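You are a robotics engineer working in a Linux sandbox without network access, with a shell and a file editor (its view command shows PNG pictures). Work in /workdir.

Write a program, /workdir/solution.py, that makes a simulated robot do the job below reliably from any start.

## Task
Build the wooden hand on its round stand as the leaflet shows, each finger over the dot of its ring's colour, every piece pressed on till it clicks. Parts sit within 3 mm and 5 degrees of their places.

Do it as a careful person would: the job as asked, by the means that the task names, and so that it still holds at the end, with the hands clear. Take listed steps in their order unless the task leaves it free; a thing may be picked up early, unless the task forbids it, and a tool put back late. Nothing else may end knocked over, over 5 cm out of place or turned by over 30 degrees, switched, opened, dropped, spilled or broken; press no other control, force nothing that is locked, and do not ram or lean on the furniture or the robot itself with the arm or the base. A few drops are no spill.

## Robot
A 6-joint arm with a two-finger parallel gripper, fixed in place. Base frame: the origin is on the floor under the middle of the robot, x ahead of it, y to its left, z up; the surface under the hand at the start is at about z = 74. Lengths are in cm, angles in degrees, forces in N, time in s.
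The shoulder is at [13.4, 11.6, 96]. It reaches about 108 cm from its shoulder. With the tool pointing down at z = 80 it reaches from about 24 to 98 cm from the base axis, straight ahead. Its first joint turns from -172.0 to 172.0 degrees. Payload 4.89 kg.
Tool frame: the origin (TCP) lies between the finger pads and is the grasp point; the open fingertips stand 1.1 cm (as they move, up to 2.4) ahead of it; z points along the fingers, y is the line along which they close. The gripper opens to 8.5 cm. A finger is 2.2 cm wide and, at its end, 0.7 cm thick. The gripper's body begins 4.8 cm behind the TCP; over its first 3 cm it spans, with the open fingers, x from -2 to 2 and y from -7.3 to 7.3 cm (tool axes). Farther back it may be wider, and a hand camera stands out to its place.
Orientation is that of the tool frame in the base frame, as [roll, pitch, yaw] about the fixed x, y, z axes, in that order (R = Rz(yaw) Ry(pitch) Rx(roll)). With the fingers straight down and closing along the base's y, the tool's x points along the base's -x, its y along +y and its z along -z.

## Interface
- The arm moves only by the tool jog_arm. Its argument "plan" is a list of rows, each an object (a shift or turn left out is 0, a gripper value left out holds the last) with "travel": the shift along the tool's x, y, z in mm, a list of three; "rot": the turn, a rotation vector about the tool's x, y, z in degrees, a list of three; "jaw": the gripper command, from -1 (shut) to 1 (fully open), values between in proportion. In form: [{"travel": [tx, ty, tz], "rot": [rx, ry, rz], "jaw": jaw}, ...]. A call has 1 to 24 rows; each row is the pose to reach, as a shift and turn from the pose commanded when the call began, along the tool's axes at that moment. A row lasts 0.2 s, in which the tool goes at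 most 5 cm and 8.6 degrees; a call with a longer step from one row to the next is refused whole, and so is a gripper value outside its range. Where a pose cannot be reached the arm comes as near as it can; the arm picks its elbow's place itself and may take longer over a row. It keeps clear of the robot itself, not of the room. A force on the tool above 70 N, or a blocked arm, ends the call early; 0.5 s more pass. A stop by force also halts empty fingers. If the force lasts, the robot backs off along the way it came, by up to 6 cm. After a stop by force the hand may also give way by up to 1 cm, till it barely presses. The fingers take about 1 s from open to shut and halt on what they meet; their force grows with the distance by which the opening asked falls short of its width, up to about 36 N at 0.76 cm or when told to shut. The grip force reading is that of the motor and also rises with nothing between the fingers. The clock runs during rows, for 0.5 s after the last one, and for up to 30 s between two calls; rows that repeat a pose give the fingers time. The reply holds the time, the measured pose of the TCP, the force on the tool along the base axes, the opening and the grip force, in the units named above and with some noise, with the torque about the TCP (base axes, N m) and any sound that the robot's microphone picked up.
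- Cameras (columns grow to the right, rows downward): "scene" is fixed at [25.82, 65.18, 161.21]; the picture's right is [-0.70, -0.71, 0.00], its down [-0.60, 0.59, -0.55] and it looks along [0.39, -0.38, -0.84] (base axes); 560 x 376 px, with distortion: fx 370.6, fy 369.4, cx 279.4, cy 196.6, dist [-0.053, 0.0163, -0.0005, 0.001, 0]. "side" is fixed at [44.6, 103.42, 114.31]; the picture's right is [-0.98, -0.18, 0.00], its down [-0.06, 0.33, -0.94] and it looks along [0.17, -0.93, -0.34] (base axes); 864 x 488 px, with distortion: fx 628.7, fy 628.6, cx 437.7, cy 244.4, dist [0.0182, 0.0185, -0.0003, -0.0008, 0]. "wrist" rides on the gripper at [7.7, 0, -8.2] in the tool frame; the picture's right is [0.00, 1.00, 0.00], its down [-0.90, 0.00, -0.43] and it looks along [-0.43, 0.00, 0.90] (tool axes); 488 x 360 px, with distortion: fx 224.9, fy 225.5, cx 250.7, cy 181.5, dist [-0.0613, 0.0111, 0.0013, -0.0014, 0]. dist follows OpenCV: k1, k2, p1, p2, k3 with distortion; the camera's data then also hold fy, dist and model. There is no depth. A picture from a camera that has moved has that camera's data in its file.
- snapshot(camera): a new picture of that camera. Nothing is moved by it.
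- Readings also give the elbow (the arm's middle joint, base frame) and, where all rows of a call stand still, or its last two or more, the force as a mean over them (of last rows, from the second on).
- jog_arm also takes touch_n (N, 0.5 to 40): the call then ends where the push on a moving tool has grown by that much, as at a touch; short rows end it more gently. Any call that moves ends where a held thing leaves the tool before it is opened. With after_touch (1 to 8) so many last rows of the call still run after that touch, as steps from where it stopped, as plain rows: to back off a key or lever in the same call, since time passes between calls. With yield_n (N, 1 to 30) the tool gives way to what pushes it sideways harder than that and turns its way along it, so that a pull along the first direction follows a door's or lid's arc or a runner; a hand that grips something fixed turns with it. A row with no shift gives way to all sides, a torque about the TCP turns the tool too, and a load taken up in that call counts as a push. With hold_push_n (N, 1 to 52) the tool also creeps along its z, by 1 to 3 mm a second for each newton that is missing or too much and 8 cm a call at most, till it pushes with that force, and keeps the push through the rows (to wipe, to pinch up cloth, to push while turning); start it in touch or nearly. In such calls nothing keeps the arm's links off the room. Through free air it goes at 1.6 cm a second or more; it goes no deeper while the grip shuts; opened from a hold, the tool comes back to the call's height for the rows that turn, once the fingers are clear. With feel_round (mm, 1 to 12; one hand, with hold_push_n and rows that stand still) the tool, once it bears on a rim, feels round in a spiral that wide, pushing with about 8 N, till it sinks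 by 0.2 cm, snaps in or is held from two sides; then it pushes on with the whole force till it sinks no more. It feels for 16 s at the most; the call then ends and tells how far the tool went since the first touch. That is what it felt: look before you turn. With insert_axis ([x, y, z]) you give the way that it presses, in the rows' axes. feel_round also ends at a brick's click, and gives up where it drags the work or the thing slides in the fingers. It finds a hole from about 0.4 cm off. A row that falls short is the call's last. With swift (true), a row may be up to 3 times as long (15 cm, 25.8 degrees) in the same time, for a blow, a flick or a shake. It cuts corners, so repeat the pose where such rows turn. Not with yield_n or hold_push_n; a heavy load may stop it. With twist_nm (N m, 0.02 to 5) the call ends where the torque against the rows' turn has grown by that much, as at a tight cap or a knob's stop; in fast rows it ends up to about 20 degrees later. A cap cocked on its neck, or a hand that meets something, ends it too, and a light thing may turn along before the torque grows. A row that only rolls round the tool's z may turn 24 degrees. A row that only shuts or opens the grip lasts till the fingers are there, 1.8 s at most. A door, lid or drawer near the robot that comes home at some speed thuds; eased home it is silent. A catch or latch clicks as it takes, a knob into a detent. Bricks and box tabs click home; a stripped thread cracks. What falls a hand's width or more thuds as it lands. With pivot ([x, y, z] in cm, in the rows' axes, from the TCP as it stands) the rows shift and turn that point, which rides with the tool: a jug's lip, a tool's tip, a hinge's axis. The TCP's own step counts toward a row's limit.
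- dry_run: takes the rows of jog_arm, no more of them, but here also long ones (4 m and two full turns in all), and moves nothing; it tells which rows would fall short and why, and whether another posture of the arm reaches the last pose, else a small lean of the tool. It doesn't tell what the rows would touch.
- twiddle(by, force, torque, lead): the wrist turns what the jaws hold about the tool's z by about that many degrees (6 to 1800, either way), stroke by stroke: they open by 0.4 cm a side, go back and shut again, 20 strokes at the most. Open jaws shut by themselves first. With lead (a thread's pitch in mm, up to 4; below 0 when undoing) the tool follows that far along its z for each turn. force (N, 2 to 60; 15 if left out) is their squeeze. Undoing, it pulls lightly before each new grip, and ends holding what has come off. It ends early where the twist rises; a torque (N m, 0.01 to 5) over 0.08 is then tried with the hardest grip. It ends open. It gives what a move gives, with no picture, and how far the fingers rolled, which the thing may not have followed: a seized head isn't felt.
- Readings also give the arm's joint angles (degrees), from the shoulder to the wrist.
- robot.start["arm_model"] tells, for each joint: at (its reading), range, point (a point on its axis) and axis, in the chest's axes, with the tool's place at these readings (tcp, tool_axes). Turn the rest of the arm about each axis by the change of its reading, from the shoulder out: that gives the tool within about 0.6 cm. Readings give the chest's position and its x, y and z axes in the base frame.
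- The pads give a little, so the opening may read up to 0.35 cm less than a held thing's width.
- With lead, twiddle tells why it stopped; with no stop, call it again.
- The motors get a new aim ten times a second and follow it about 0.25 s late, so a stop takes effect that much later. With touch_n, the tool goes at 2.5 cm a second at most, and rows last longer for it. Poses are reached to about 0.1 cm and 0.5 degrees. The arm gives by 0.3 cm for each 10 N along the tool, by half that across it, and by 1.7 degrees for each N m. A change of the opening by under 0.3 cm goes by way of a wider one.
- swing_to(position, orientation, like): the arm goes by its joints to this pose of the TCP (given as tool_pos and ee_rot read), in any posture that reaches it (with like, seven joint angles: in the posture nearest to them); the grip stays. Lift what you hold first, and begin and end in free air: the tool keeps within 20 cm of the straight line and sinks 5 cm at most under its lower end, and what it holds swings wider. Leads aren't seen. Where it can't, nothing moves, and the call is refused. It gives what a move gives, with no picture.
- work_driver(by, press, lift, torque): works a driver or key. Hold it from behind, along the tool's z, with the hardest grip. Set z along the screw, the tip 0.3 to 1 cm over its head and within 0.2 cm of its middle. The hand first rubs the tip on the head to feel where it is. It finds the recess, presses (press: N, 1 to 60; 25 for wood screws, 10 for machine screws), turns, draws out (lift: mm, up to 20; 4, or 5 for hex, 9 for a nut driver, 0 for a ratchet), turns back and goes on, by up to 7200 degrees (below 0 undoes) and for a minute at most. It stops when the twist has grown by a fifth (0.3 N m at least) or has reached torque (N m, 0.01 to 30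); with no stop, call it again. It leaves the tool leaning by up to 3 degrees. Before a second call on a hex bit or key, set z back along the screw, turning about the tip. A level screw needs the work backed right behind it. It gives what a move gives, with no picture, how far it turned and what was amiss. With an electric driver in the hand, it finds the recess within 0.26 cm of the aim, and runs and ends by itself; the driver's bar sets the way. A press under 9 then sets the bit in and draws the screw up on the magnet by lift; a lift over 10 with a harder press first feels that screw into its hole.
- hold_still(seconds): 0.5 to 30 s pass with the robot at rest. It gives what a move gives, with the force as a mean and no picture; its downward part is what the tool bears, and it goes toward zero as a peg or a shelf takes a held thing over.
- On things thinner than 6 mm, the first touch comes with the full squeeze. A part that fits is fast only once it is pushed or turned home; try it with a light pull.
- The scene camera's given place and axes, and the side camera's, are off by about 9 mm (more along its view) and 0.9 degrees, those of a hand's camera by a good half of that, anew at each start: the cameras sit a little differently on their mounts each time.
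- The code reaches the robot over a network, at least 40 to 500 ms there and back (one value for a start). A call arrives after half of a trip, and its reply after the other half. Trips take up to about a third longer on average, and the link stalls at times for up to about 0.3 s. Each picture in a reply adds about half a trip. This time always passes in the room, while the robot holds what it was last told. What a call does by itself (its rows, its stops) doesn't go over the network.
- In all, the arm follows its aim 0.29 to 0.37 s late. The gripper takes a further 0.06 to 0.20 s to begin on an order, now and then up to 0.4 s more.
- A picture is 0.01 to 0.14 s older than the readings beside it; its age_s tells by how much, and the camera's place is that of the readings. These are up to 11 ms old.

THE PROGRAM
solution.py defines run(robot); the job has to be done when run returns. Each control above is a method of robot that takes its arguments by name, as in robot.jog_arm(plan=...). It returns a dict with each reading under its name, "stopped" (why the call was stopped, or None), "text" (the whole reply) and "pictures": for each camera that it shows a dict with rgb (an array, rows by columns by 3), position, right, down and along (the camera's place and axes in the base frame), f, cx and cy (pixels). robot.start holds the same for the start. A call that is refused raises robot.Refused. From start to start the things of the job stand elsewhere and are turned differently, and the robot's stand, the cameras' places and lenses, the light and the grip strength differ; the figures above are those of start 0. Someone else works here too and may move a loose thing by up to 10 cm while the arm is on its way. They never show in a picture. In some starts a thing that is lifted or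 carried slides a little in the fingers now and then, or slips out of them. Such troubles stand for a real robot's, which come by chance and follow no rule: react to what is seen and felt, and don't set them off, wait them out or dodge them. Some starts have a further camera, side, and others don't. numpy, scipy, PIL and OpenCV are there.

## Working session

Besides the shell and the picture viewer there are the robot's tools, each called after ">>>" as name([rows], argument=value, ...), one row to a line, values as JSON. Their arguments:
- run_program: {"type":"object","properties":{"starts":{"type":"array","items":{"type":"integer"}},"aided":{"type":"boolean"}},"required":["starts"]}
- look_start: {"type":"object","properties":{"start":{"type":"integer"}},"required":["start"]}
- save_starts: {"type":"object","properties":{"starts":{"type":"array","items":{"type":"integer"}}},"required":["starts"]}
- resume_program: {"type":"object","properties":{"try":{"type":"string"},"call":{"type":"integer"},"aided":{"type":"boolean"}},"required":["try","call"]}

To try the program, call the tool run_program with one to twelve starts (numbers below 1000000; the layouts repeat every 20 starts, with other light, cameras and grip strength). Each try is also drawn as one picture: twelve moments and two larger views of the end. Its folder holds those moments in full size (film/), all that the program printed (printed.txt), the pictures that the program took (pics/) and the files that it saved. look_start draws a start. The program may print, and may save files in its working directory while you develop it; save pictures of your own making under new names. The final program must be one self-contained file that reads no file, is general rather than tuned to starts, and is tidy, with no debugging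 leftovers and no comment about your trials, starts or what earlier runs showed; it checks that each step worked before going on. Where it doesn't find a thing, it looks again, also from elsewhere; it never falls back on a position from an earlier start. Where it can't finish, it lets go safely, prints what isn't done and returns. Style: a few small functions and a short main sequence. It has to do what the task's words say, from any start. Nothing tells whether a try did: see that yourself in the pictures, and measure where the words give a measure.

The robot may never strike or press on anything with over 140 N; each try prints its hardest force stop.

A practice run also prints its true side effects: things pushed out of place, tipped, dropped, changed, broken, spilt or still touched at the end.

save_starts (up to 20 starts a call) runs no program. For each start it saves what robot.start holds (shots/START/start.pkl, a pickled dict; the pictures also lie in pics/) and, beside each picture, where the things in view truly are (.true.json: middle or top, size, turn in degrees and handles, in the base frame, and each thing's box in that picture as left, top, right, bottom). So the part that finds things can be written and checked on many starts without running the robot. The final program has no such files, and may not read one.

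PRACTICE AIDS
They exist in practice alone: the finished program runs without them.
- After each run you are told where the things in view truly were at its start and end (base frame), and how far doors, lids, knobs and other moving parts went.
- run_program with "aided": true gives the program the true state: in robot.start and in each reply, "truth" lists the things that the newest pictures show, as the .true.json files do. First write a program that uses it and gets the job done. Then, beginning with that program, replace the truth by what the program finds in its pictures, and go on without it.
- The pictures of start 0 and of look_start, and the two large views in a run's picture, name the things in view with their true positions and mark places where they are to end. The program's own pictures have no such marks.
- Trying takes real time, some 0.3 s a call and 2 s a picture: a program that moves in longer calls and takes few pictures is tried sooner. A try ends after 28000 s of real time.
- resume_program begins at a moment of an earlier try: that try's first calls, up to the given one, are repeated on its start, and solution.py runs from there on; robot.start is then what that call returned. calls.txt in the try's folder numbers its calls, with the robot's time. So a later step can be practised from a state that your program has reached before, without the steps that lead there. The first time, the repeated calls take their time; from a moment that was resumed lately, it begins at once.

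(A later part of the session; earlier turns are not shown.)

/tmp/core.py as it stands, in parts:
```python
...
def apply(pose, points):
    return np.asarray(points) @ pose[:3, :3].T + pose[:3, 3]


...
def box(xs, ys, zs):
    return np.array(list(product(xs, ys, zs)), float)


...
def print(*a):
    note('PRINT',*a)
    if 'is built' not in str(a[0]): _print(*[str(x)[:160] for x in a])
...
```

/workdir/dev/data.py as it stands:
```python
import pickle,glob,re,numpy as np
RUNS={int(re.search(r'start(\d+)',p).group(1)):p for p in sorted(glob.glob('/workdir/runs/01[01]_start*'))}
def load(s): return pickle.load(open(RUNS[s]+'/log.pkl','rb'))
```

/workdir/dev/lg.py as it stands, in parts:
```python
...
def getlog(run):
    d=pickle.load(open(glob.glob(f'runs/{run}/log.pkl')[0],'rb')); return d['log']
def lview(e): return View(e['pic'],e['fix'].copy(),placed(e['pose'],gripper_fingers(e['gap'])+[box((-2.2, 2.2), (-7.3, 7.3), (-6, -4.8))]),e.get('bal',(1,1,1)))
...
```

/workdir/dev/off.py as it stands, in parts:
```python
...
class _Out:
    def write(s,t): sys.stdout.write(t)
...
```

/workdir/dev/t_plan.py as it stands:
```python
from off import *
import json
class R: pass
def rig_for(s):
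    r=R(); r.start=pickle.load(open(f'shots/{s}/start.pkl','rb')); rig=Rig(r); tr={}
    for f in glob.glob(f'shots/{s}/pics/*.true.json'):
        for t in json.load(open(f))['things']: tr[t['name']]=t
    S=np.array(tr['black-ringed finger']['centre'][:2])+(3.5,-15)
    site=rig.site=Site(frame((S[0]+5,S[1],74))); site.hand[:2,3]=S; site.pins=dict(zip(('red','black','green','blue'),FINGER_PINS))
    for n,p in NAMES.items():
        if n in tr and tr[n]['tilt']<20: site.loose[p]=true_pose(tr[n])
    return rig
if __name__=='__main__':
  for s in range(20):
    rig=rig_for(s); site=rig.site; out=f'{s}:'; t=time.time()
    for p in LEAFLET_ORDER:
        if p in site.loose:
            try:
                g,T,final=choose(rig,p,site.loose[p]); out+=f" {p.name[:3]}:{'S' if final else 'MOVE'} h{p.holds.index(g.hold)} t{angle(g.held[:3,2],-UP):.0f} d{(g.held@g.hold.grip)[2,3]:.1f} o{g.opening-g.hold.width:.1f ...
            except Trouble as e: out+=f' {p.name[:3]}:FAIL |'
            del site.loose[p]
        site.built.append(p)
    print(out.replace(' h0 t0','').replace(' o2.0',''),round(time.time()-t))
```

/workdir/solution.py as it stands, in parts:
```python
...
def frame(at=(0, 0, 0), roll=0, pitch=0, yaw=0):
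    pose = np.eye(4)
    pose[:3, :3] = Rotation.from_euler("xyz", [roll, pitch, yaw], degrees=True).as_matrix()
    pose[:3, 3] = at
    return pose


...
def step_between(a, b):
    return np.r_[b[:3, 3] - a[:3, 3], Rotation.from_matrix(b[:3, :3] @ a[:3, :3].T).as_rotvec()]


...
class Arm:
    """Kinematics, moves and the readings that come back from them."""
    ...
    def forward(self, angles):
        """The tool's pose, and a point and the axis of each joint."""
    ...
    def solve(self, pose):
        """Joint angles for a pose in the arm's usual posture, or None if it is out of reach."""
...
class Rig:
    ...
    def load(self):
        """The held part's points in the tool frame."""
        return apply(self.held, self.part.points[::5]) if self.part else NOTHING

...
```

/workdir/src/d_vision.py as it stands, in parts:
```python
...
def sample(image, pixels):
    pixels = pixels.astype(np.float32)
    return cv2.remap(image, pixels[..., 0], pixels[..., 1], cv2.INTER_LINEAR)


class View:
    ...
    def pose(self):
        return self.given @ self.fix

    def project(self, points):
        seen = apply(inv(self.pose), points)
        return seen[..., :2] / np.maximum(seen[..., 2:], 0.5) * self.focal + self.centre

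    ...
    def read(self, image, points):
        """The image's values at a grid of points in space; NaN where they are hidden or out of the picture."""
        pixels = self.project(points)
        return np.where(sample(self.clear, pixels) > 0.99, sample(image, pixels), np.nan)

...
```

View /workdir/runs/027_start1003/film.png

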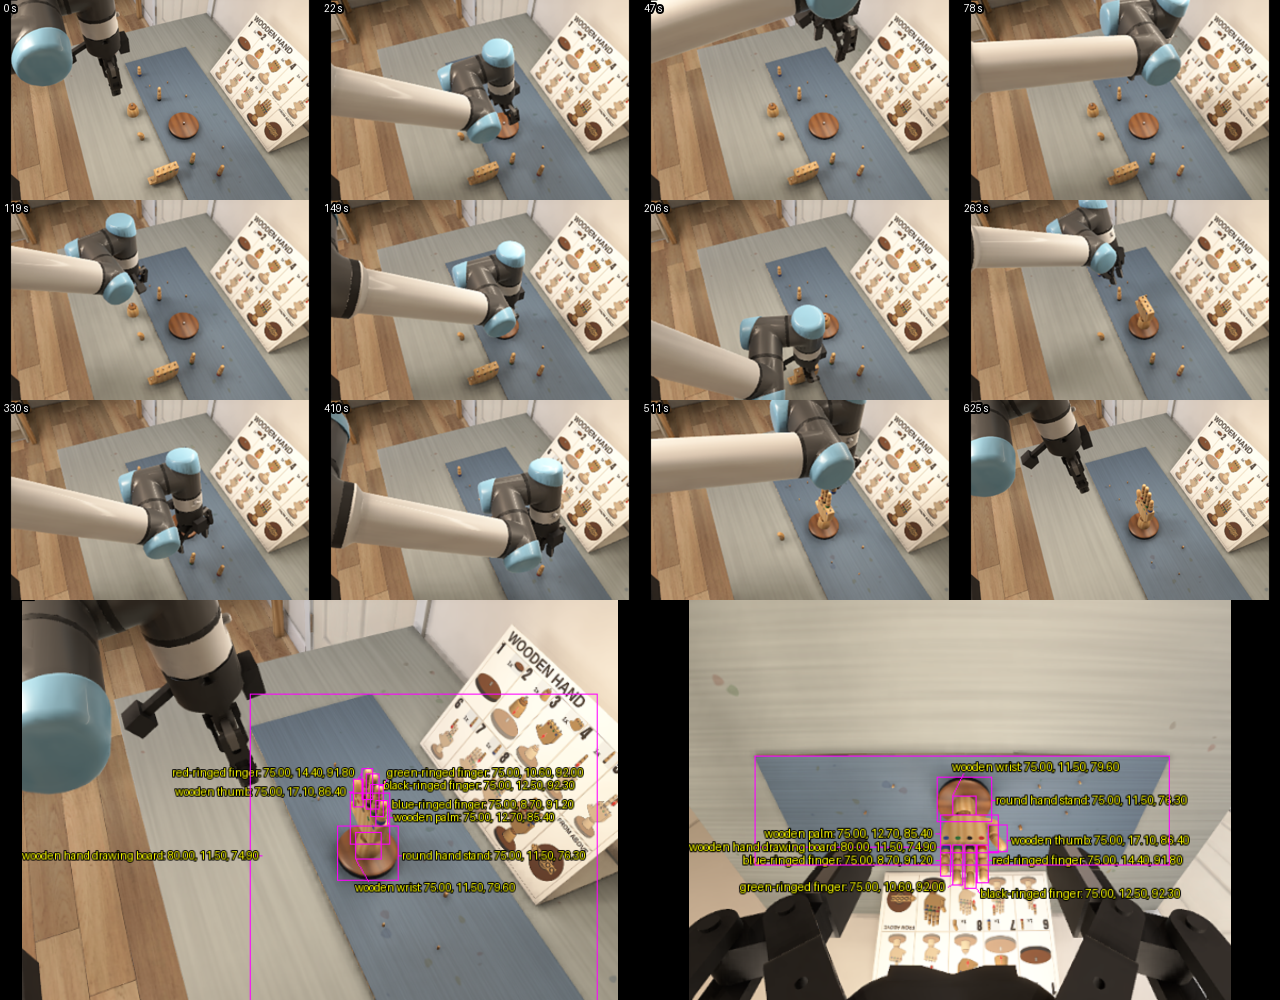

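```bash
cd /workdir; grep -n "" runs/026_start229/notes.txt | grep -E "chose|gripped|PRINT|TESTDROP|seen green|>" | sed -n '22,75p' | cut -c1-170; ls v | head -50; ls dev
```

```text
78:[172 p59 t485] gripped 7.53 [-1.0,-0.6,3.2] [0.03,0.01,0.05,-0.3,-0.0,0.2]
81:[183 p61 t512]    > jog_arm [] stopped in row 9: the force on the tool changed by as much as was asked; the commanded pose now lies on the row's line, as far along as 
88:[193 p64 t534] seen green-ringed finger 0.76 [49.96,21.43,75.6,169.3,90.0,-2.7]
89:[193 p64 t534] chose palm seat 0 0 1.00 [39.55,30.78,79.37,180.0,0.0,-152.2]
90:[199 p65 t554] gripped 2.42 [-0.8,0.1,0.5] [-0.04,0.03,-0.01,0.1,0.3,0.0]
95:[209 p68 t574]    > jog_arm ['heard: snap'] stopped in row 13: the force on the tool changed by as much as was asked; the commanded pose now lies on the row's line, as
103:[225 p74 t606] chose black-ringed finger seat 0 0 1.00 [51.54,51.48,79.08,180.0,-0.0,-129.2]
104:[230 p75 t621] gripped 1.51 [-0.2,-0.1,0.2] [0.0,-0.03,-0.07,-0.3,-0.1,0.2]
106:[234 p76 t628]    > jog_arm ['heard: thud'] None [53.15, 47.06, 90.96] 2.78
107:[234 p76 t628] TESTDROP black-ringed finger [53.15,47.06,90.96,179.9,0.0,-173.8]
108:[235 p76 t630] PRINT black-ringed finger: the move stopped early: test drop
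113:[251 p83 t670] seen green-ringed finger 0.73 [49.84,21.37,75.66,-177.5,90.0,9.9]
118:[257 p86 t697] chose black-ringed finger upright 0 70 1.00 [55.61,51.91,77.89,-173.8,22.0,48.0]
119:[264 p87 t729] gripped 1.46 [-0.4,-0.7,0.3] [0.02,-0.06,-0.05,0.0,0.4,-0.1]
122:[275 p89 t760]    > jog_arm [] stopped in row 11: the force on the tool changed by as much as was asked; the commanded pose now lies on the row's line, as far along a
127:[286 p92 t785] chose black-ringed finger seat 0 0 1.00 [39.17,48.47,78.26,-180.0,-0.0,-133.8]
128:[292 p93 t803] gripped 1.53 [-0.1,-0.4,-0.6] [0.01,0.01,-0.04,-0.0,0.1,-0.2]
133:[302 p96 t826]    > jog_arm ['heard: snap'] stopped in row 14: the force on the tool changed by as much as was asked; the commanded pose now lies on the row's line, a
139:[318 p102 t860] seen green-ringed finger 0.74 [49.86,21.43,75.63,-170.8,90.0,17.5]
140:[318 p102 t860] chose green-ringed finger upright 0 70 1.00 [46.13,20.89,77.74,180.0,20.0,-171.7]
141:[325 p103 t881] gripped 1.53 [0.0,-0.4,0.1] [0.0,0.0,0.05,0.3,0.1,0.3]
143:[330 p104 t892]    > jog_arm ['heard: thud'] None [38.17, 18.45, 90.31] 2.68
144:[330 p104 t892] TESTDROP green-ringed finger [38.17,18.45,90.31,-153.6,-44.6,-124.1]
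145:[331 p104 t893] PRINT green-ringed finger: the move stopped early: test drop
154:[382 p127 t1046] seen green-ringed finger 0.71 [37.35,11.95,74.77,-178.2,90.0,51.0]
156:[389 p130 t1096] seen green-ringed finger 0.78 [37.38,11.93,74.83,179.1,90.0,47.9]
157:[389 p130 t1096] chose green-ringed finger upright 2 80 1.00 [33.6,7.01,77.01,170.0,10.0,-131.2]
158:[395 p131 t1141] gripped 1.20 [-0.2,0.2,0.1] [-0.0,0.06,-0.02,0.4,0.2,-0.0]
160:[399 p132 t1148]    > jog_arm [] stopped in row 3: the held thing left the tool; the commanded pose is now the measured one [34.02, 7.14, 88.8] 0.01
161:[399 p132 t1148] PRINT green-ringed finger: the move stopped early: stopped in row 3: the held thing left the tool; the commanded pose is now the measured one
166:[416 p139 t1193] seen green-ringed finger 0.77 [36.11,-8.76,74.7,-3.7,90.0,118.9]
168:[424 p142 t1230] seen green-ringed finger 0.80 [36.49,-8.34,74.74,-31.3,90.0,96.4]
169:[424 p142 t1230] chose green-ringed finger lying 3 90 1.00 [34.34,-5.55,75.84,180.0,0.0,-142.3]
170:[430 p143 t1277] gripped 6.92 [-0.5,-0.1,0.1] [-0.03,0.0,0.07,-0.2,-0.4,-0.2]
173:[439 p145 t1300]    > jog_arm [] stopped in row 13: the force on the tool changed by as much as was asked; the commanded pose now lies on the row's line, as far along
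176:[449 p148 t1317] seen green-ringed finger 0.78 [37.86,9.31,74.75,75.1,90.0,-89.0]
177:[449 p148 t1317] chose green-ringed finger lying 3 90 1.00 [34.47,8.34,75.85,180.0,0.0,-74.1]
178:[455 p149 t1364] gripped 6.90 [-0.7,-0.9,3.2] [0.02,0.01,0.03,0.0,0.3,-0.2]
181:[464 p151 t1387]    > jog_arm [] stopped in row 11: the force on the tool changed by as much as was asked; the commanded pose now lies on the row's line, as far along
184:[473 p154 t1406] seen green-ringed finger 0.68 [43.35,7.12,74.84,-90.8,-0.8,98.8]
185:[473 p154 t1406] chose green-ringed finger lying 0 90 1.00 [40.36,6.65,76.6,180.0,0.8,-171.2]
186:[478 p155 t1449] gripped 1.51 [0.3,-0.6,0.2] [0.01,0.04,0.02,-0.0,0.1,-0.1]
189:[487 p157 t1471]    > jog_arm [] stopped in row 11: the force on the tool changed by as much as was asked; the commanded pose now lies on the row's line, as far along
192:[497 p160 t1493] seen green-ringed finger 0.67 [43.19,7.28,74.74,-177.0,90.0,12.4]
193:[497 p160 t1493] chose green-ringed finger upright 2 80 1.00 [37.06,6.45,76.95,-174.8,9.7,-168.0]
194:[506 p161 t1533] gripped 0.00 [0.4,-0.4,-0.2] [-0.36,0.11,1.7,-0.0,0.2,-0.2]
195:[508 p161 t1537] PRINT green-ringed finger: the fingers shut to 0.0 cm on it
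197:[516 p164 t1555] seen green-ringed finger 0.68 [43.18,7.26,74.77,-141.3,90.0,48.4]
198:[516 p164 t1555] chose green-ringed finger upright 2 80 1.00 [37.12,6.03,76.98,174.8,9.7,-172.9]
199:[525 p165 t1603] gripped 0.00 [0.2,0.3,-0.4] [-0.07,-0.05,0.78,0.2,0.1,0.0]
200:[527 p165 t1607] PRINT green-ringed finger: the fingers shut to 0.0 cm on it
202:[535 p168 t1625] seen green-ringed finger 0.69 [43.18,7.27,74.76,-171.6,90.0,18.1]
203:[535 p168 t1625] chose green-ringed finger upright 2 80 1.00 [37.12,6.04,76.97,174.8,9.7,-172.9]
204:[544 p169 t1672] gripped 0.02 [-0.1,-0.3,0.6] [-0.2,-0.23,1.34,-0.0,0.1,-0.2]
a.png
b.png
m0.png
m1.png
m2.png
m3.png
build.sh
data.py
fallback_027.py
geo.py
lg.py
lib0.py
mkresume.py
mont.py
off.py
sumry.py
t1.py
t2.py
t3.py
t4.py
t5.py
t_board.py
t_cal.py
t_carve.py
t_cast.py
t_cast2.py
t_col.py
t_col2.py
t_dbg.py
t_drop.py
t_edge.py
t_held.py
t_held2.py
t_held3.py
t_hov.py
t_id.py
t_id2.py
t_ik.py
t_ins.py
t_plan.py
t_rec.py
t_ring.py
t_roll.py
t_seat.py
t_seat2.py
t_shape.py
t_th.py
t_th2.py
t_thm.py
t_yaw.py
tail_dev.py
tail_gather.py
x_drop.py
```

```bash
cd /workdir; sed -n '498,510p' runs/026_start229/calls.txt | cut -c1-420; ls runs/026_start229
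```

```text
498 1518.1 s jog_arm
499 1522.5 s jog_arm
500 1522.7 s snapshot
501 1527.2 s jog_arm
502 1528.2 s jog_arm
503 1529.3 s jog_arm
504 1530.3 s jog_arm
505 1531.4 s jog_arm
506 1533.0 s jog_arm
507 1534.7 s jog_arm
508 1537.3 s jog_arm
509 1539.2 s jog_arm
510 1541.0 s jog_arm
calls.txt
film
film.png
log.pkl
notes.txt
pics
printed.txt
solution.py
```

```bash
cd /workdir; cat src/[a-y]_*.py | grep -v '#DEV' > solution.py; cat >> solution.py <<'EOF'

def run(robot):
    arm=Arm(robot); f=open('dry.txt','w')
    def dry(pose):
        s=step_between(np.eye(4), inv(arm.pose)@pose)
        r=robot.dry_run(plan=[{"travel": (s[:3]*10).tolist(), "rot": np.degrees(s[3:]).tolist()}])
        return r
    r=dry(frame((37.06,6.45,76.95),-174.8,9.7,-168.0)); print(r.keys()); print(r['text'][:900])
    for x in (30,34,37,40,44):
        for pitch in (0,10,30,50):
            for yaw in (180,135,90):
                p=frame((x,6,77),180,pitch,yaw); a=arm.solve(p)
                f.write(f"{x} {pitch} {yaw} {None if a is None else a.round(0)} {dry(p)['text'][:400]}\n")
EOF
```

```text
(no output)
```

>>> run_program(starts=[229], aided=true)

```text
start 229: the program ran to its end; ended at 16 s after 61 calls; force stops 0; side effects: none; picture: runs/028_start229/film.png
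truly, at the start (base frame, cm): wooden wrist middle [64.0, 66.2, 77.7], turned -85.0 degrees; wooden palm middle [49.4, 12.7, 78.9], turned -82.0 degrees; black-ringed finger middle [51.5, 51.5, 78.5], turned -90.0 degrees; green-ringed finger middle [51.5, 22.5, 78.2], turned -90.0 degrees; red-ringed finger middle [58.0, 15.5, 78.1], turned -90.0 degrees; blue-ringed finger middle [69.7, 51.3, 77.4], turned 68.0 degrees; wooden thumb middle [66.1, 38.9, 77.4], turned -83.0 degrees; round hand stand middle [55.0, 36.5, 76.3], turned -90.0 degrees
truly, at the end (base frame, cm): wooden wrist middle [64.0, 66.2, 77.7], turned -85.0 degrees; wooden palm middle [49.4, 12.7, 78.9], turned -82.0 degrees; black-ringed finger middle [51.5, 51.5, 78.5], turned -90.0 degrees; green-ringed finger middle [51.5, 22.5, 78.2], turned -90.0 degrees; red-ringed finger middle [58.0, 15.5, 78.1], turned -90.0 degrees; blue-ringed finger middle [69.7, 51.3, 77.4], turned 68.0 degrees; wooden thumb middle [66.1, 38.9, 77.4], turned -83.0 degrees; round hand stand middle [55.0, 36.5, 76.3], turned -90.0 degrees
dict_keys(['stopped', 'text', 'would fall short', 'truth', 'pictures'])
would fall short: row 1 (row 1: the arm would meet the robot's body; short by 0.8 cm and 0.0 degrees; no clear posture reaches the last pose from here; it does with the tool turned by [-14.0, -3.0, -3.0] degrees about the base axes)
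```

```bash
cd /workdir; cp dev/fallback_027.py solution.py; cut -c1-230 runs/028_start229/dry.txt | sed 's/would fall short: row 1 (row 1: //; s/no clear posture reaches the last pose from here/NOPOST/' | cut -c1-150
```

```text
30 0 180 None the arm would meet the robot's body; short by 5.5 cm and 0.0 degrees; NOPOST; it does with the tool turned by [-11.0, 11.0, 0.0] degrees
30 0 135 None the arm would meet the robot's body; short by 5.5 cm and 5.0 degrees; NOPOST; it does with the tool turned by [-11.0, 11.0, 0.0] degrees
30 0 90 None the arm would meet the robot's body; short by 5.5 cm and 9.0 degrees; NOPOST; it does with the tool turned by [0.0, 15.0, 0.0] degrees ab
30 10 180 None the arm would meet the robot's body; short by 10.4 cm and 2.0 degrees; another posture of the arm reaches the last pose)
30 10 135 None the arm would meet the robot's body; short by 7.8 cm and 6.0 degrees; another posture of the arm reaches the last pose)
30 10 90 None the arm would meet the robot's body; short by 3.1 cm and 5.0 degrees; NOPOST; it does with the tool turned by [0.0, 15.0, -3.0] degrees 
30 30 180 None the arm would meet the robot's body; short by 16.3 cm and 9.0 degrees; NOPOST; it does with the tool turned by [-9.0, 11.0, -5.0] degre
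30 30 135 None the arm would meet the robot's body; short by 9.9 cm and 10.0 degrees; another posture of the arm reaches the last pose)
30 30 90 [ 11.  13. 156. 163. 119. 102.] every row is in reach
30 50 180 None the arm would meet the robot's body; short by 19.8 cm and 18.0 degrees; NOPOST; it does with the tool turned by [-14.0, 21.0, -16.0] de
30 50 135 None the arm would meet the robot's body; short by 10.8 cm and 13.0 degrees; another posture of the arm reaches the last pose)
30 50 90 [ 23.  22. 148. 146. 135. 123.] every row is in reach
34 0 180 [-16.   4. 158. 162.  90. -16.] every row is in reach
34 0 135 [-16.   4. 158. 162.  90.  29.] every row is in reach
34 0 90 [-16.   4. 158. 162.  90.  74.] every row is in reach
34 10 180 None the arm would meet the robot's body; short by 6.4 cm and 1.0 degrees; another posture of the arm reaches the last pose)
34 10 135 None the arm would meet the robot's body; short by 2.6 cm and 2.0 degrees; NOPOST; it does with the tool turned by [-10.0, 10.0, -3.0] degre
34 10 90 [ -7.   7. 156. 164. 100.  83.] every row is in reach
34 30 180 None the arm would meet the robot's body; short by 14.4 cm and 8.0 degrees; NOPOST; it does with the tool turned by [-9.0, 11.0, -5.0] degre
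34 30 135 None the arm would meet the robot's body; short by 7.3 cm and 7.0 degrees; another posture of the arm reaches the last pose)
34 30 90 [  9.  15. 151. 161. 120. 101.] every row is in reach
34 50 180 None the arm would meet the robot's body; short by 18.8 cm and 18.0 degrees; NOPOST; it does with the tool turned by [-14.0, 21.0, -16.0] de
34 50 135 None the arm would meet the robot's body; short by 8.2 cm and 10.0 degrees; NOPOST; it does with the tool turned by [-7.0, 7.0, -11.0] degre
34 50 90 [ 20.  24. 144. 146. 136. 120.] every row is in reach
37 0 180 [-14.   7. 153. 160.  90. -14.] every row is in reach
37 0 135 [-14.   7. 153. 160.  90.  31.] every row is in reach
37 0 90 [-14.   7. 153. 160.  90.  76.] every row is in reach
37 10 180 None the arm would meet the robot's body; short by 1.4 cm and 0.0 degrees; NOPOST; it does with the tool turned by [-15.0, 0.0, -3.0] degree
37 10 135 [ -9.  11. 157. 176.  96.  35.] every row is in reach
37 10 90 [ -6.  10. 152. 163. 100.  84.] every row is in reach
37 30 180 None the arm would meet the robot's body; short by 12.8 cm and 7.0 degrees; another posture of the arm reaches the last pose)
37 30 135 None the arm would meet the robot's body; short by 3.8 cm and 4.0 degrees; NOPOST; it does with the tool turned by [-9.0, 9.0, -8.0] degrees
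37 30 90 [  8.  17. 147. 160. 120. 100.] every row is in reach
37 50 180 None the arm would meet the robot's body; short by 18.0 cm and 17.0 degrees; NOPOST; it does with the tool turned by [0.0, 30.0, 0.0] degree
37 50 135 [ 16.  54. 158. 242. 132.  49.] the arm would meet the robot's body; short by 2.0 cm and 2.0 degrees; NOPOST; it does with the tool turned b
37 50 90 [ 19.  26. 140. 146. 137. 118.] every row is in reach
40 0 180 [-13.  10. 148. 159.  90. -13.] every row is in reach
40 0 135 [-13.  10. 148. 159.  90.  32.] every row is in reach
40 0 90 [-13.  10. 148. 159.  90.  77.] every row is in reach
40 10 180 [-15.  12. 155. 178.  87. -15.] every row is in reach
40 10 135 [ -8.  13. 152. 174.  96.  36.] every row is in reach
40 10 90 [ -5.  13. 147. 161. 100.  84.] every row is in reach
40 30 180 None the arm would meet the robot's body; short by 10.8 cm and 6.0 degrees; another posture of the arm reaches the last pose)
40 30 135 [  3.  28. 157. 206. 112.  43.] every row is in reach
40 30 90 [  8.  19. 143. 158. 120.  99.] every row is in reach
40 50 180 None the arm would meet the robot's body; short by 16.7 cm and 16.0 degrees; NOPOST; it does with the tool turned by [-7.0, 11.0, -8.0] degr
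40 50 135 [ 14.  51. 154. 236. 131.  47.] every row is in reach
40 50 90 [ 17.  28. 137. 145. 137. 116.] every row is in reach
44 0 180 [-11.  14. 142. 157.  90. -11.] every row is in reach
44 0 135 [-11.  14. 142. 157.  90.  34.] every row is in reach
44 0 90 [-11.  14. 142. 157.  90.  79.] every row is in reach
44 10 180 [-13.  15. 149. 174.  88. -13.] every row is in reach
44 10 135 [ -7.  16. 146. 170.  96.  37.] every row is in reach
44 10 90 [ -5.  16. 141. 158. 100.  85.] every row is in reach
44 30 180 None the arm would meet the robot's body; short by 3.8 cm and 2.0 degrees; NOPOST; it does with the tool turned by [-13.0, 0.0, -8.0] degree
44 30 135 [  2.  28. 151. 200. 112.  43.] every row is in reach
44 30 90 [  7.  22. 137. 155. 120.  98.] every row is in reach
44 50 180 None the arm would meet the robot's body; short by 13.7 cm and 12.0 degrees; another posture of the arm reaches the last pose)
44 50 135 [ 12.  48. 149. 230. 130.  45.] every row is in reach
44 50 90 [ 16.  30. 131. 144. 138. 113.] every row is in reach
```

```bash
cd /workdir; cat src/[a-y]_*.py | grep -v '#DEV' > solution.py; cat >> solution.py <<'EOF'

def run(robot):
    import pickle
    arm=Arm(robot); out=[]; rng=np.random.default_rng(1); print(arm.limits.tolist())
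    while len(out)<700:
        near=len(out)%2
        r=rng.uniform(28,50) if near else rng.uniform(40,98); a=np.radians(rng.uniform(-40,70))
        p=frame((r*np.cos(a),r*np.sin(a),rng.choice([76,78,90,100])),yaw=rng.uniform(-180,180))@frame(pitch=180-rng.uniform(0,62))@frame(yaw=rng.uniform(-180,180))
        q=arm.solve(p)
        if q is None: continue
        route=[arm.forward(x)[0] for x in np.linspace(arm.angles,q,7)[1:-1]]+[p]
        steps=[step_between(np.eye(4), inv(arm.pose)@x) for x in route]
        try: t=robot.dry_run(plan=[{"travel": (s[:3]*10).tolist(), "rot": np.degrees(s[3:]).tolist()} for s in steps])['text']
        except robot.Refused as e: t='REFUSED '+str(e)
        out.append((p,q,t))
    pickle.dump(out,open('dry.pkl','wb'))
EOF
```

```text
(no output)
```

>>> run_program(starts=[229], aided=true)

```text
start 229: the program ran to its end; ended at 182 s after 700 calls; force stops 0; side effects: none; picture: runs/029_start229/film.png
truly, at the start (base frame, cm): wooden wrist middle [64.0, 66.2, 77.7], turned -85.0 degrees; wooden palm middle [49.4, 12.7, 78.9], turned -82.0 degrees; black-ringed finger middle [51.5, 51.5, 78.5], turned -90.0 degrees; green-ringed finger middle [51.5, 22.5, 78.2], turned -90.0 degrees; red-ringed finger middle [58.0, 15.5, 78.1], turned -90.0 degrees; blue-ringed finger middle [69.7, 51.3, 77.4], turned 68.0 degrees; wooden thumb middle [66.1, 38.9, 77.4], turned -83.0 degrees; round hand stand middle [55.0, 36.5, 76.3], turned -90.0 degrees
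truly, at the end (base frame, cm): wooden wrist middle [64.0, 66.2, 77.7], turned -85.0 degrees; wooden palm middle [49.4, 12.7, 78.9], turned -82.0 degrees; black-ringed finger middle [51.5, 51.5, 78.5], turned -90.0 degrees; green-ringed finger middle [51.5, 22.5, 78.2], turned -90.0 degrees; red-ringed finger middle [58.0, 15.5, 78.1], turned -90.0 degrees; blue-ringed finger middle [69.7, 51.3, 77.4], turned 68.0 degrees; wooden thumb middle [66.1, 38.9, 77.4], turned -83.0 degrees; round hand stand middle [55.0, 36.5, 76.3], turned -90.0 degrees
[[-170.0, 170.0], [-95.0, 112.0], [2.0, 164.0], [-66.0, 273.0], [-170.0, 170.0], [-175.0, 175.0]]
```

```bash
cd /workdir; cp dev/fallback_027.py solution.py; python3 - <<'EOF'
import pickle,numpy as np,re
o=pickle.load(open('runs/029_start229/dry.pkl','rb'))
bad=[e for e in o if 'every row' not in e[2]]
print(len(o),len(bad))
for p,q,t in sorted(bad,key=lambda e:-e[1][2])[:60]:
    print(p[:3,3].round(0),q.round(0),re.sub(r'no clear posture.*|another post.*','',t)[18:130])
ok=np.array([q for p,q,t in o if 'every row' in t]); print(np.sort(ok[:,2])[-30:].round(0))
EOF
```

```text
700 74
[34.  8. 90.] [-35. -52. 160. 120.  68.  25.] row 6 (row 6: the arm would meet the robot's body; short by 0.9 cm and 2.0 degrees; 
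[ 28. -21.  90.] [-130.  -36.  159.   76.   46.    1.] row 6 (row 6: the arm would meet the robot's body; short by 6.9 cm and 28.0 degrees; 
[28. 21. 76.] [  49.   70.  158.  266.  130. -123.] row 5, 6 (row 5: the arm would meet the robot's body; short by 2.9 cm and 9.0 degrees; 
[ 26. -14.  90.] [-105.  -73.  157.   83.   67.  -21.] row 6 (row 6: the arm would meet the robot's body; short by 8.5 cm and 14.0 degrees; 
[ 37. -24.  76.] [-85.  27. 157. 185.  51. 145.] row 5, 6 (row 5: joint 6 at its end (1 is at the shoulder); short by 1.9 cm and 44.0 degrees; 
[ 27.  25. 100.] [ 31. -42. 157. 156.  96. -58.] row 4, 5, 6 (row 4: the arm would meet the robot's body; short by 3.4 cm and 12.0 degrees; 
[27. -8. 90.] [-125.  -51.  156.   58.   69.   47.] row 5, 6 (row 5: the arm would meet the robot's body; short by 4.5 cm and 31.0 degrees; 
[21. 27. 90.] [  35.  -31.  156.  142.   89. -129.] row 5, 6 (row 5: the arm would meet the robot's body; short by 4.2 cm and 20.0 degrees; 
[ 23. -17.  90.] [ -96.  -55.  155.  102.   77. -109.] row 6 (row 6: the arm would meet the robot's body; short by 3.1 cm and 2.0 degrees; 
[ 25. -14.  90.] [-128.  -64.  155.   62.   66.  -23.] row 5, 6 (row 5: the arm would meet the robot's body; short by 3.5 cm and 11.0 degrees; 
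[44. -2. 76.] [-10.  51. 154. 244. 111. 166.] row 6 (row 6: joint 6 at its end (1 is at the shoulder); short by 0.5 cm and 14.0 degrees; 
[ 46. -13.  76.] [-33.  60. 153. 262.  95.  43.] row 6 (row 6: the arm would meet the robot's body; short by 2.8 cm and 4.0 degrees; 
[47.  8. 78.] [-19.  20. 153. 190.  72. 166.] row 6 (row 6: joint 6 at its end (1 is at the shoulder); short by 0.4 cm and 15.0 degrees; 
[24. 24. 78.] [  67.   35.  151.  178.  149. -125.] row 6 (row 6: the arm would meet the robot's body; short by 3.2 cm and 156.0 degrees; 
[ 24. -19.  90.] [-81. -36. 151. 116.  87. 169.] row 5, 6 (row 5: joint 6 at its end (1 is at the shoulder); short by 1.3 cm and 33.0 degrees; 
[16. 34. 78.] [  70.   21.  150.  183.  117. -146.] row 6 (row 6: joint 6 at its end (1 is at the shoulder); short by 0.6 cm and 33.0 degrees; 
[ 27.  20. 100.] [  58.  -19.  150.  141.  150. -152.] row 6 (row 6: the arm would meet the robot's body; short by 1.3 cm and 77.0 degrees; 
[15. 31. 76.] [  78.   31.  150.  185.  132. -119.] row 6 (row 6: the arm would meet the robot's body; short by 2.4 cm and 121.0 degrees; 
[16. 24. 76.] [  61.   15.  147.  144.  117. -130.] row 6 (row 6: the arm would meet the robot's body; short by 3.0 cm and 134.0 degrees; 
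[ 39. -15.  76.] [-49.  14. 145. 155.  87. 153.] row 6 (row 6: joint 6 at its end (1 is at the shoulder); short by 1.1 cm and 30.0 degrees; 
[ 37. -21.  78.] [-23.  46. 144. 205. 150. 155.] row 6 (row 6: joint 6 at its end (1 is at the shoulder); short by 0.8 cm and 15.0 degrees; 
[ 18.  37. 100.] [ 53. -26. 144. 148.  91. -16.] row 5, 6 (row 5: the arm would meet the robot's body; short by 2.6 cm and 8.0 degrees; 
[ 24.  15. 100.] [-78. -63. 142.  30.  73. 116.] row 5, 6 (row 5: the arm would meet the robot's body; short by 1.8 cm and 16.0 degrees; 
[ 41. -18.  90.] [-79.  -5. 142. 111.  45. 125.] row 6 (row 6: joint 6 at its end (1 is at the shoulder); short by 1.3 cm and 41.0 degrees; 
[16. 39. 76.] [  82.   42.  141.  198.  139. -121.] row 6 (row 6: joint 6 at its end (1 is at the shoulder); short by 0.9 cm and 47.0 degrees; 
[12. 30. 90.] [ 54. -17. 141. 118.  91.  12.] row 6 (row 6: the arm would meet the robot's body; short by 1.4 cm and 2.0 degrees; 
[ 24.  21. 100.] [  12.  -45.  140.  102.   83. -168.] row 6 (row 6: joint 6 at its end (1 is at the shoulder); short by 0.2 cm and 15.0 degrees; 
[ 39. -26.  90.] [-81.  -5. 140. 125.  53. 164.] row 5, 6 (row 5: joint 6 at its end (1 is at the shoulder); short by 1.4 cm and 32.0 degrees; 
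[35.  9. 78.] [  10.   14.  139.  133.  114. -169.] row 6 (row 6: joint 6 at its end (1 is at the shoulder); short by 0.3 cm and 15.0 degrees; 
[ 43. -20.  78.] [-59.  15. 138. 146.  71. 144.] row 6 (row 6: joint 6 at its end (1 is at the shoulder); short by 1.4 cm and 36.0 degrees; 
[45. -4. 76.] [-38.  18. 138. 143.  71. 161.] row 6 (row 6: joint 6 at its end (1 is at the shoulder); short by 0.7 cm and 22.0 degrees; 
[22. 34. 90.] [  38.  -11.  138.  126.   82. -166.] row 6 (row 6: joint 6 at its end (1 is at the shoulder); short by 0.3 cm and 19.0 degrees; 
[ 16.  23. 100.] [ 25. -42. 136.  91.  82. -37.] row 4, 5, 6 (row 4: the arm would meet the robot's body; short by 2.0 cm and 4.0 degrees; 
[ 12.  29. 100.] [ 55. -32. 135. 108.  95.  94.] row 4, 5, 6 (row 4: the arm would meet the robot's body; short by 1.9 cm and 2.0 degrees; 
[ 39.   2. 100.] [-49. -29. 135.  88.  57. 134.] row 6 (row 6: joint 6 at its end (1 is at the shoulder); short by 0.9 cm and 43.0 degrees; 
[22. 38. 78.] [  46.   15.  134.  143.   85. -138.] row 6 (row 6: joint 6 at its end (1 is at the shoulder); short by 0.8 cm and 48.0 degrees; 
[ 48. -11.  78.] [-59.  24. 134. 127.  47. 142.] row 6 (row 6: joint 6 at its end (1 is at the shoulder); short by 1.0 cm and 33.0 degrees; 
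[ 15.  32. 100.] [ 67. -22. 133. 118. 113.   9.] row 5, 6 (row 5: the arm would meet the robot's body; short by 0.4 cm and 1.0 degrees; 
[ 27.  27. 100.] [ 44. -22. 133. 118. 111. 104.] row 6 (row 6: the arm would meet the robot's body; short by 3.5 cm and 8.0 degrees; 
[ 28.  30. 100.] [  38.  -22.  133.  122.   98. -110.] row 6 (row 6: the arm would meet the robot's body; short by 1.7 cm and 11.0 degrees; 
[ 20.  34. 100.] [  52.  -22.  132.  121.   98. -101.] row 6 (row 6: the arm would meet the robot's body; short by 4.0 cm and 26.0 degrees; 
[ 13.  29. 100.] [  65.  -24.  131.  103.  108. -134.] row 5, 6 (row 5: the arm would meet the robot's body; short by 2.5 cm and 16.0 degrees; 
[ 12.  28. 100.] [  74.  -21.  131.  101.  118. -150.] row 5, 6 (row 5: the arm would meet the robot's body; short by 3.5 cm and 225.0 degrees; 
[25. 35. 76.] [  66.   30.  130.  146.  132. -157.] row 5, 6 (row 5: joint 6 at its end (1 is at the shoulder); short by 0.9 cm and 52.0 degrees; 
[ 17.  45. 100.] [  85.    7.  130.  154.  147. -120.] row 6 (row 6: joint 6 at its end (1 is at the shoulder); short by 0.6 cm and 46.0 degrees; 
[36. 31. 90.] [  36.    1.  130.  135.  104. -163.] row 6 (row 6: joint 6 at its end (1 is at the shoulder); short by 0.2 cm and 20.0 degrees; 
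[ 25. -14. 100.] [-38. -20. 129.  86. 120. 156.] row 6 (row 6: joint 6 at its end (1 is at the shoulder); short by 1.0 cm and 30.0 degrees; 
[ 20.  32. 100.] [ 56. -18. 128. 112. 106. -88.] row 6 (row 6: the arm would meet the robot's body; short by 1.3 cm and 8.0 degrees; 
[28. 57. 78.] [  57.   38.  126.  200.   92. -153.] row 6 (row 6: joint 6 at its end (1 is at the shoulder); short by 0.4 cm and 29.0 degrees; 
[49.  5. 90.] [-24.   3. 125. 113.  68. 159.] row 6 (row 6: joint 6 at its end (1 is at the shoulder); short by 0.6 cm and 25.0 degrees; 
[25. 41. 90.] [  43.    3.  125.  124.   81. -146.] row 6 (row 6: joint 6 at its end (1 is at the shoulder); short by 0.4 cm and 40.0 degrees; 
[ 21.  37. 100.] [  63.   -8.  121.  112.  113. -149.] row 6 (row 6: joint 6 at its end (1 is at the shoulder); short by 0.3 cm and 32.0 degrees; 
[ 40. -28.  78.] [-62.  22. 120. 122.  83. 117.] row 6 (row 6: joint 6 at its end (1 is at the shoulder); short by 3.0 cm and 67.0 degrees; 
[ 49.   0. 100.] [-18.  -9. 119. 111.  90. 162.] row 6 (row 6: joint 6 at its end (1 is at the shoulder); short by 0.6 cm and 21.0 degrees; 
[17. 45. 90.] [  69.   10.  117.  119.  107. -154.] row 5, 6 (row 5: joint 6 at its end (1 is at the shoulder); short by 0.8 cm and 62.0 degrees; 
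[ 19.  43. 100.] [  69.   -2.  117.  117.  114. -130.] row 6 (row 6: joint 6 at its end (1 is at the shoulder); short by 0.4 cm and 50.0 degrees; 
[ 28.  33. 100.] [  44.   -7.  117.  102.  102. -147.] row 6 (row 6: joint 6 at its end (1 is at the shoulder); short by 0.3 cm and 38.0 degrees; 
[37. 19. 78.] [  25.   30.  114.  100.  114. -151.] row 6 (row 6: joint 6 at its end (1 is at the shoulder); short by 0.5 cm and 35.0 degrees; 
[39. 46. 78.] [  59.   41.  113.  157.  140. -171.] row 5, 6 (row 5: joint 6 at its end (1 is at the shoulder); short by 0.5 cm and 41.0 degrees; 
[ 29.  38. 100.] [  65.    9.  110.   98.  138. -118.] row 6 (row 6: joint 6 at its end (1 is at the shoulder); short by 0.3 cm and 48.0 degrees; 
[154. 154. 154. 154. 154. 154. 155. 155. 155. 155. 155. 155. 155. 155.
 155. 156. 156. 156. 156. 157. 157. 157. 157. 158. 158. 159. 159. 159.
 159. 159.]
```

```bash
cd /workdir; python3 - <<'EOF'
import json,glob
for f in sorted(glob.glob('shots/*/pics/*scene.true.json'))[:60:9]:
    d=json.load(open(f)); d=d if isinstance(d,list) else d.get('things',d)
    for t in d:
        if 'leaf' in t['name'] or 'board' in t['name'] or 'instr' in t['name']: print(f.split('/')[1],{k:v for k,v in t.items() if k!='box'})
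EOF
python3 dev/lg.py 026_start102 2 1.3 $(python3 - <<'EOF'
import sys; sys.path.insert(0,'dev')
from lg import *
L=getlog('026_start102'); n=len(L); print(n-3,n-2,n-1,n)
EOF
)
```

```text
204 {'name': 'wooden hand drawing board', 'centre': [65.0, 31.5, 74.9], 'size': [80.0, 30.0, 1.9], 'yaw': -90.0, 'tilt': 0, 'foot_top_z': [74.0, 75.9]}
222 {'name': 'wooden hand drawing board', 'centre': [70.0, 36.5, 74.9], 'size': [80.0, 30.0, 1.9], 'yaw': -90.0, 'tilt': 0, 'foot_top_z': [74.0, 75.9]}
```

View /workdir/v/a.png

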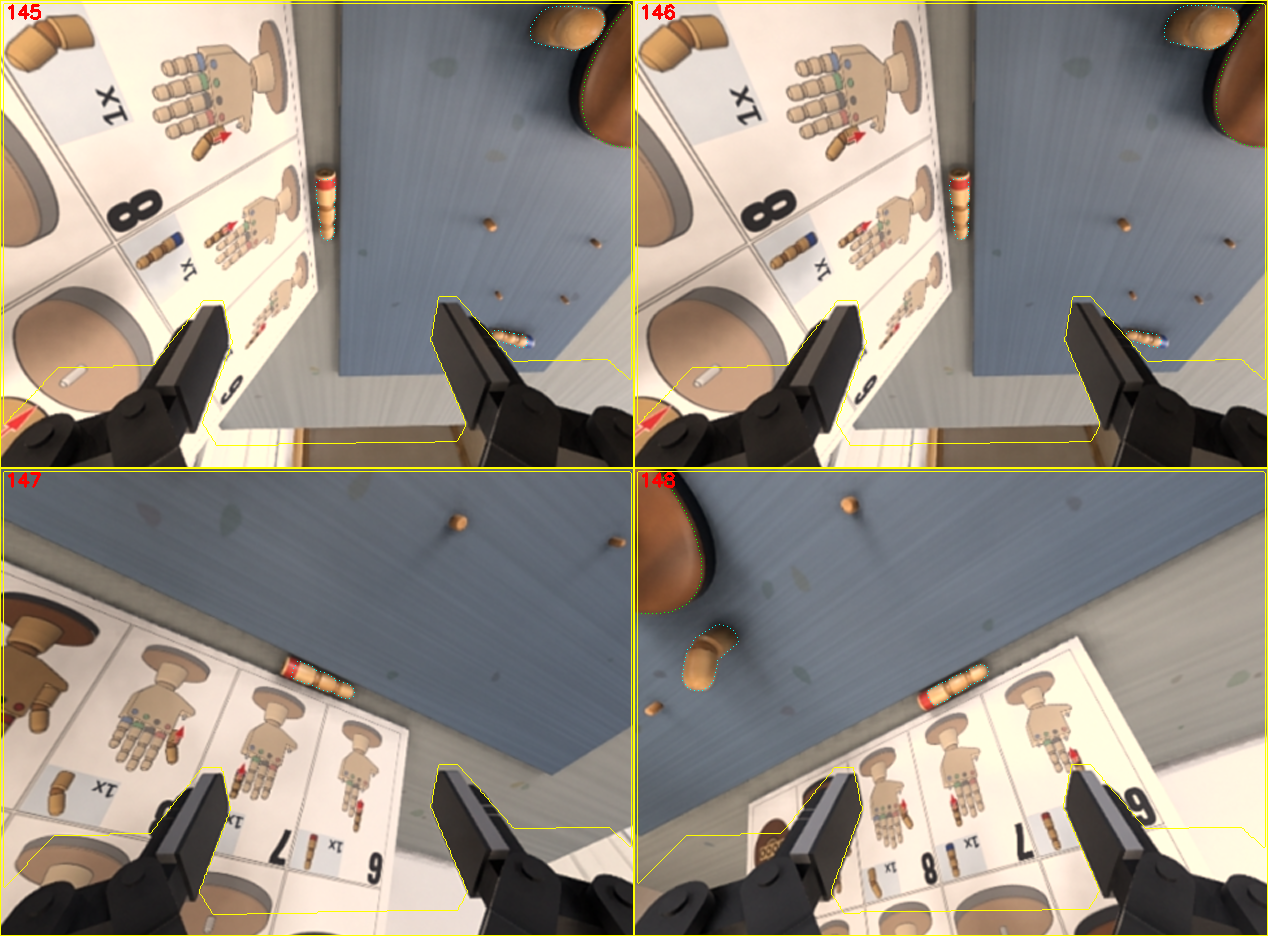

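```bash
cd /workdir; cat dev/off.py | head -30; cat dev/t_drop.py; python3 - <<'EOF'
import sys; sys.path.insert(0,'dev')
from lg import *
ims=[]
for run in ['026_start102','026_start229','026_start277','026_start204']:
    L=getlog(run); b=L[-1]['board']
    # rectified strip at table height
    xs,ys=np.arange(10,24,0.05),np.arange(-35,35,0.05)
    g=apply(b,box(xs,ys,[0])).reshape(len(xs),len(ys),3)
    best=None
    for e in L[:16]:
        v=lview(e); ok=np.isfinite(v.read(v.wood,g)); sc=ok.mean()/norm(v.pose[:3,3]-apply(b,[17,0,0]))
        if best is None or sc>best[0]: best=(sc,v)
    v=best[1]; im=sample(v.rgb,v.project(g))[...,::-1].clip(0,255).astype(np.uint8).copy()
    for x in range(14,22): 
        r=int((x-10)/0.05); im[r,::8]=(0,0,255); cv2.putText(im,str(x),(0,r),0,0.4,(0,0,255),1)
    print(run,apply(inv(b),v.pose[:3,3]).round(1)); ims.append(im)
cv2.imwrite('v/a.png',np.vstack(ims))
EOF
```

```text
import sys,os,time,importlib,glob; sys.path.insert(0,'/workdir/dev'); os.chdir('/workdir')
from data import *; from mont import mont
src=''.join(open(f).read() for f in sorted(glob.glob('src/[a-y]_*.py')))
open('/tmp/core.py','w').write(src+open('dev/tail_dev.py').read()); sys.path.insert(0,'/tmp')
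from core import *
def mkview(e,fix): return View(e['pic'],fix,[apply(e['pose'],p) for p in gripper_fingers(e['gap'])+[box((-2.4, 2.4), (-7.6, 7.6), (-6, -4.7))]])
def views(d,tag,fix): return [mkview(e,fix) for e in d['log'] if e['tag']==tag and e['cam']=='wrist']
NAMES={'wooden wrist':WRIST,'wooden palm':PALM,'wooden thumb':THUMB,**{f.name:f for f in FINGERS}}
def true_pose(t):
    p=NAMES[t['name']]; T=frame([*t['centre'][:2],t['foot_top_z'][0]],yaw=t['yaw'])
    return T@frame([{PALM:1.1,THUMB:.43}.get(p,0),0,0])
def draw(v,pieces,scale=3,pad=14,size=None):
    P,uv,n,_=v.outline(pieces,2); c=v.project(np.vstack(pieces))
    lo=np.maximum(c.min(0)-pad,0).astype(int); hi=np.maximum((c.max(0)+pad).astype(int),lo+5)
    im=np.pad(v.rgb,((0,200),(0,200),(0,0)))[lo[1]:hi[1],lo[0]:hi[0],::-1].clip(0,255).astype(np.uint8)
    if im.size==0: return np.zeros((5,5,3),np.uint8)
    if size: scale=size/max(im.shape[:2])
    im=cv2.resize(im,None,fx=scale,fy=scale,interpolation=cv2.INTER_CUBIC)
    for p in (uv-lo+0.5)*scale-0.5: cv2.circle(im,(int(round(p[0])),int(round(p[1]))),1,(255,0,255),-1)
    return im
def calib(d):
    fix=np.eye(4); vs=views(d,'stand',fix); S=frame(d['S'])
    S,m=fit(STAND.wood,S,vs,[2,2,1,.01,.01,.01,.7,.7,.7,.7,.7,.7],(16,12,8,6,4,3,2,2,2))
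    return fix,S,m
import core
class _Out:
    def write(s,t): sys.stdout.write(t)
    def flush(s): pass
def verbose(on=True):
    if on: core._ST.update(f=_Out(),n=0,t=0,truth={})
from t_plan import *
from collections import Counter
rng=np.random.default_rng(int(sys.argv[1])); N=int(sys.argv[2]); tally=Counter(); t0=time.time()
for n in range(N):
    s=int(rng.integers(20)); rig=rig_for(s); site=rig.site; i=int(rng.integers(7)); p=LEAFLET_ORDER[i]
    if p not in site.loose: continue
    a=site.loose.pop(p)[:3,3]
    for q in LEAFLET_ORDER[:i]: site.built.append(q); site.loose.pop(q,None)
    others=cKDTree(np.vstack([site.hand_points()]+[apply(T,q.points) for q,T in site.loose.items()]))
    while True:
        xy=a+(site.hand[:3,3]-a)*max(0,rng.uniform(-1,1))+rng.normal(0,4,3); rest=p.rests[int(rng.integers(1,min(3,len(p.rests))))]
        T=frame(xy,yaw=rng.uniform(0,360))@rest; P=apply(T,p.points); g=site.ground(P)
        if g.max()-g.min()>0.1 and rng.random()<.97: continue
        T=raised(T,(g-P[:,2]).max()); P=apply(T,p.points)
        if others.query(P[P[:,2]>g+.3])[0].min()>0.25: break
    T0=T; chain=''; t=time.time()
    for step in range(4):
        site.loose[p]=T
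        try: g,T,final=choose(rig,p,T)
        except Trouble: chain+='X'; break
        chain+='S' if final else 'U' if T[2,2]>.9 else 'L'
        if final: break
    tally[p.name.split()[-1],chain]+=1
    if chain[-1]!='S':
        m=apply(T0,p.middle); print(s,p.name[:5],chain,'rel hand',(m-site.hand[:3,3]).round(0),'r',norm(m[:2]-[6,0]).round(),'board x',apply(inv(site.board),m)[0].round(),'axis',round(heading(T0[:3,2])),'near',others.query(P[P[:,2]>site.ground(P)+.3])[0].min().round(1),'t',round(time.time()-t),flush=True)
print(sorted(tally.items()),round(time.time()-t0))
026_start102 [ 11.7 -14.3  19.4]
026_start229 [-18.2  -9.1  17.3]
026_start277 [-18.5  -9.9  17.3]
026_start204 [-19.1  -7.3  17.3]
```

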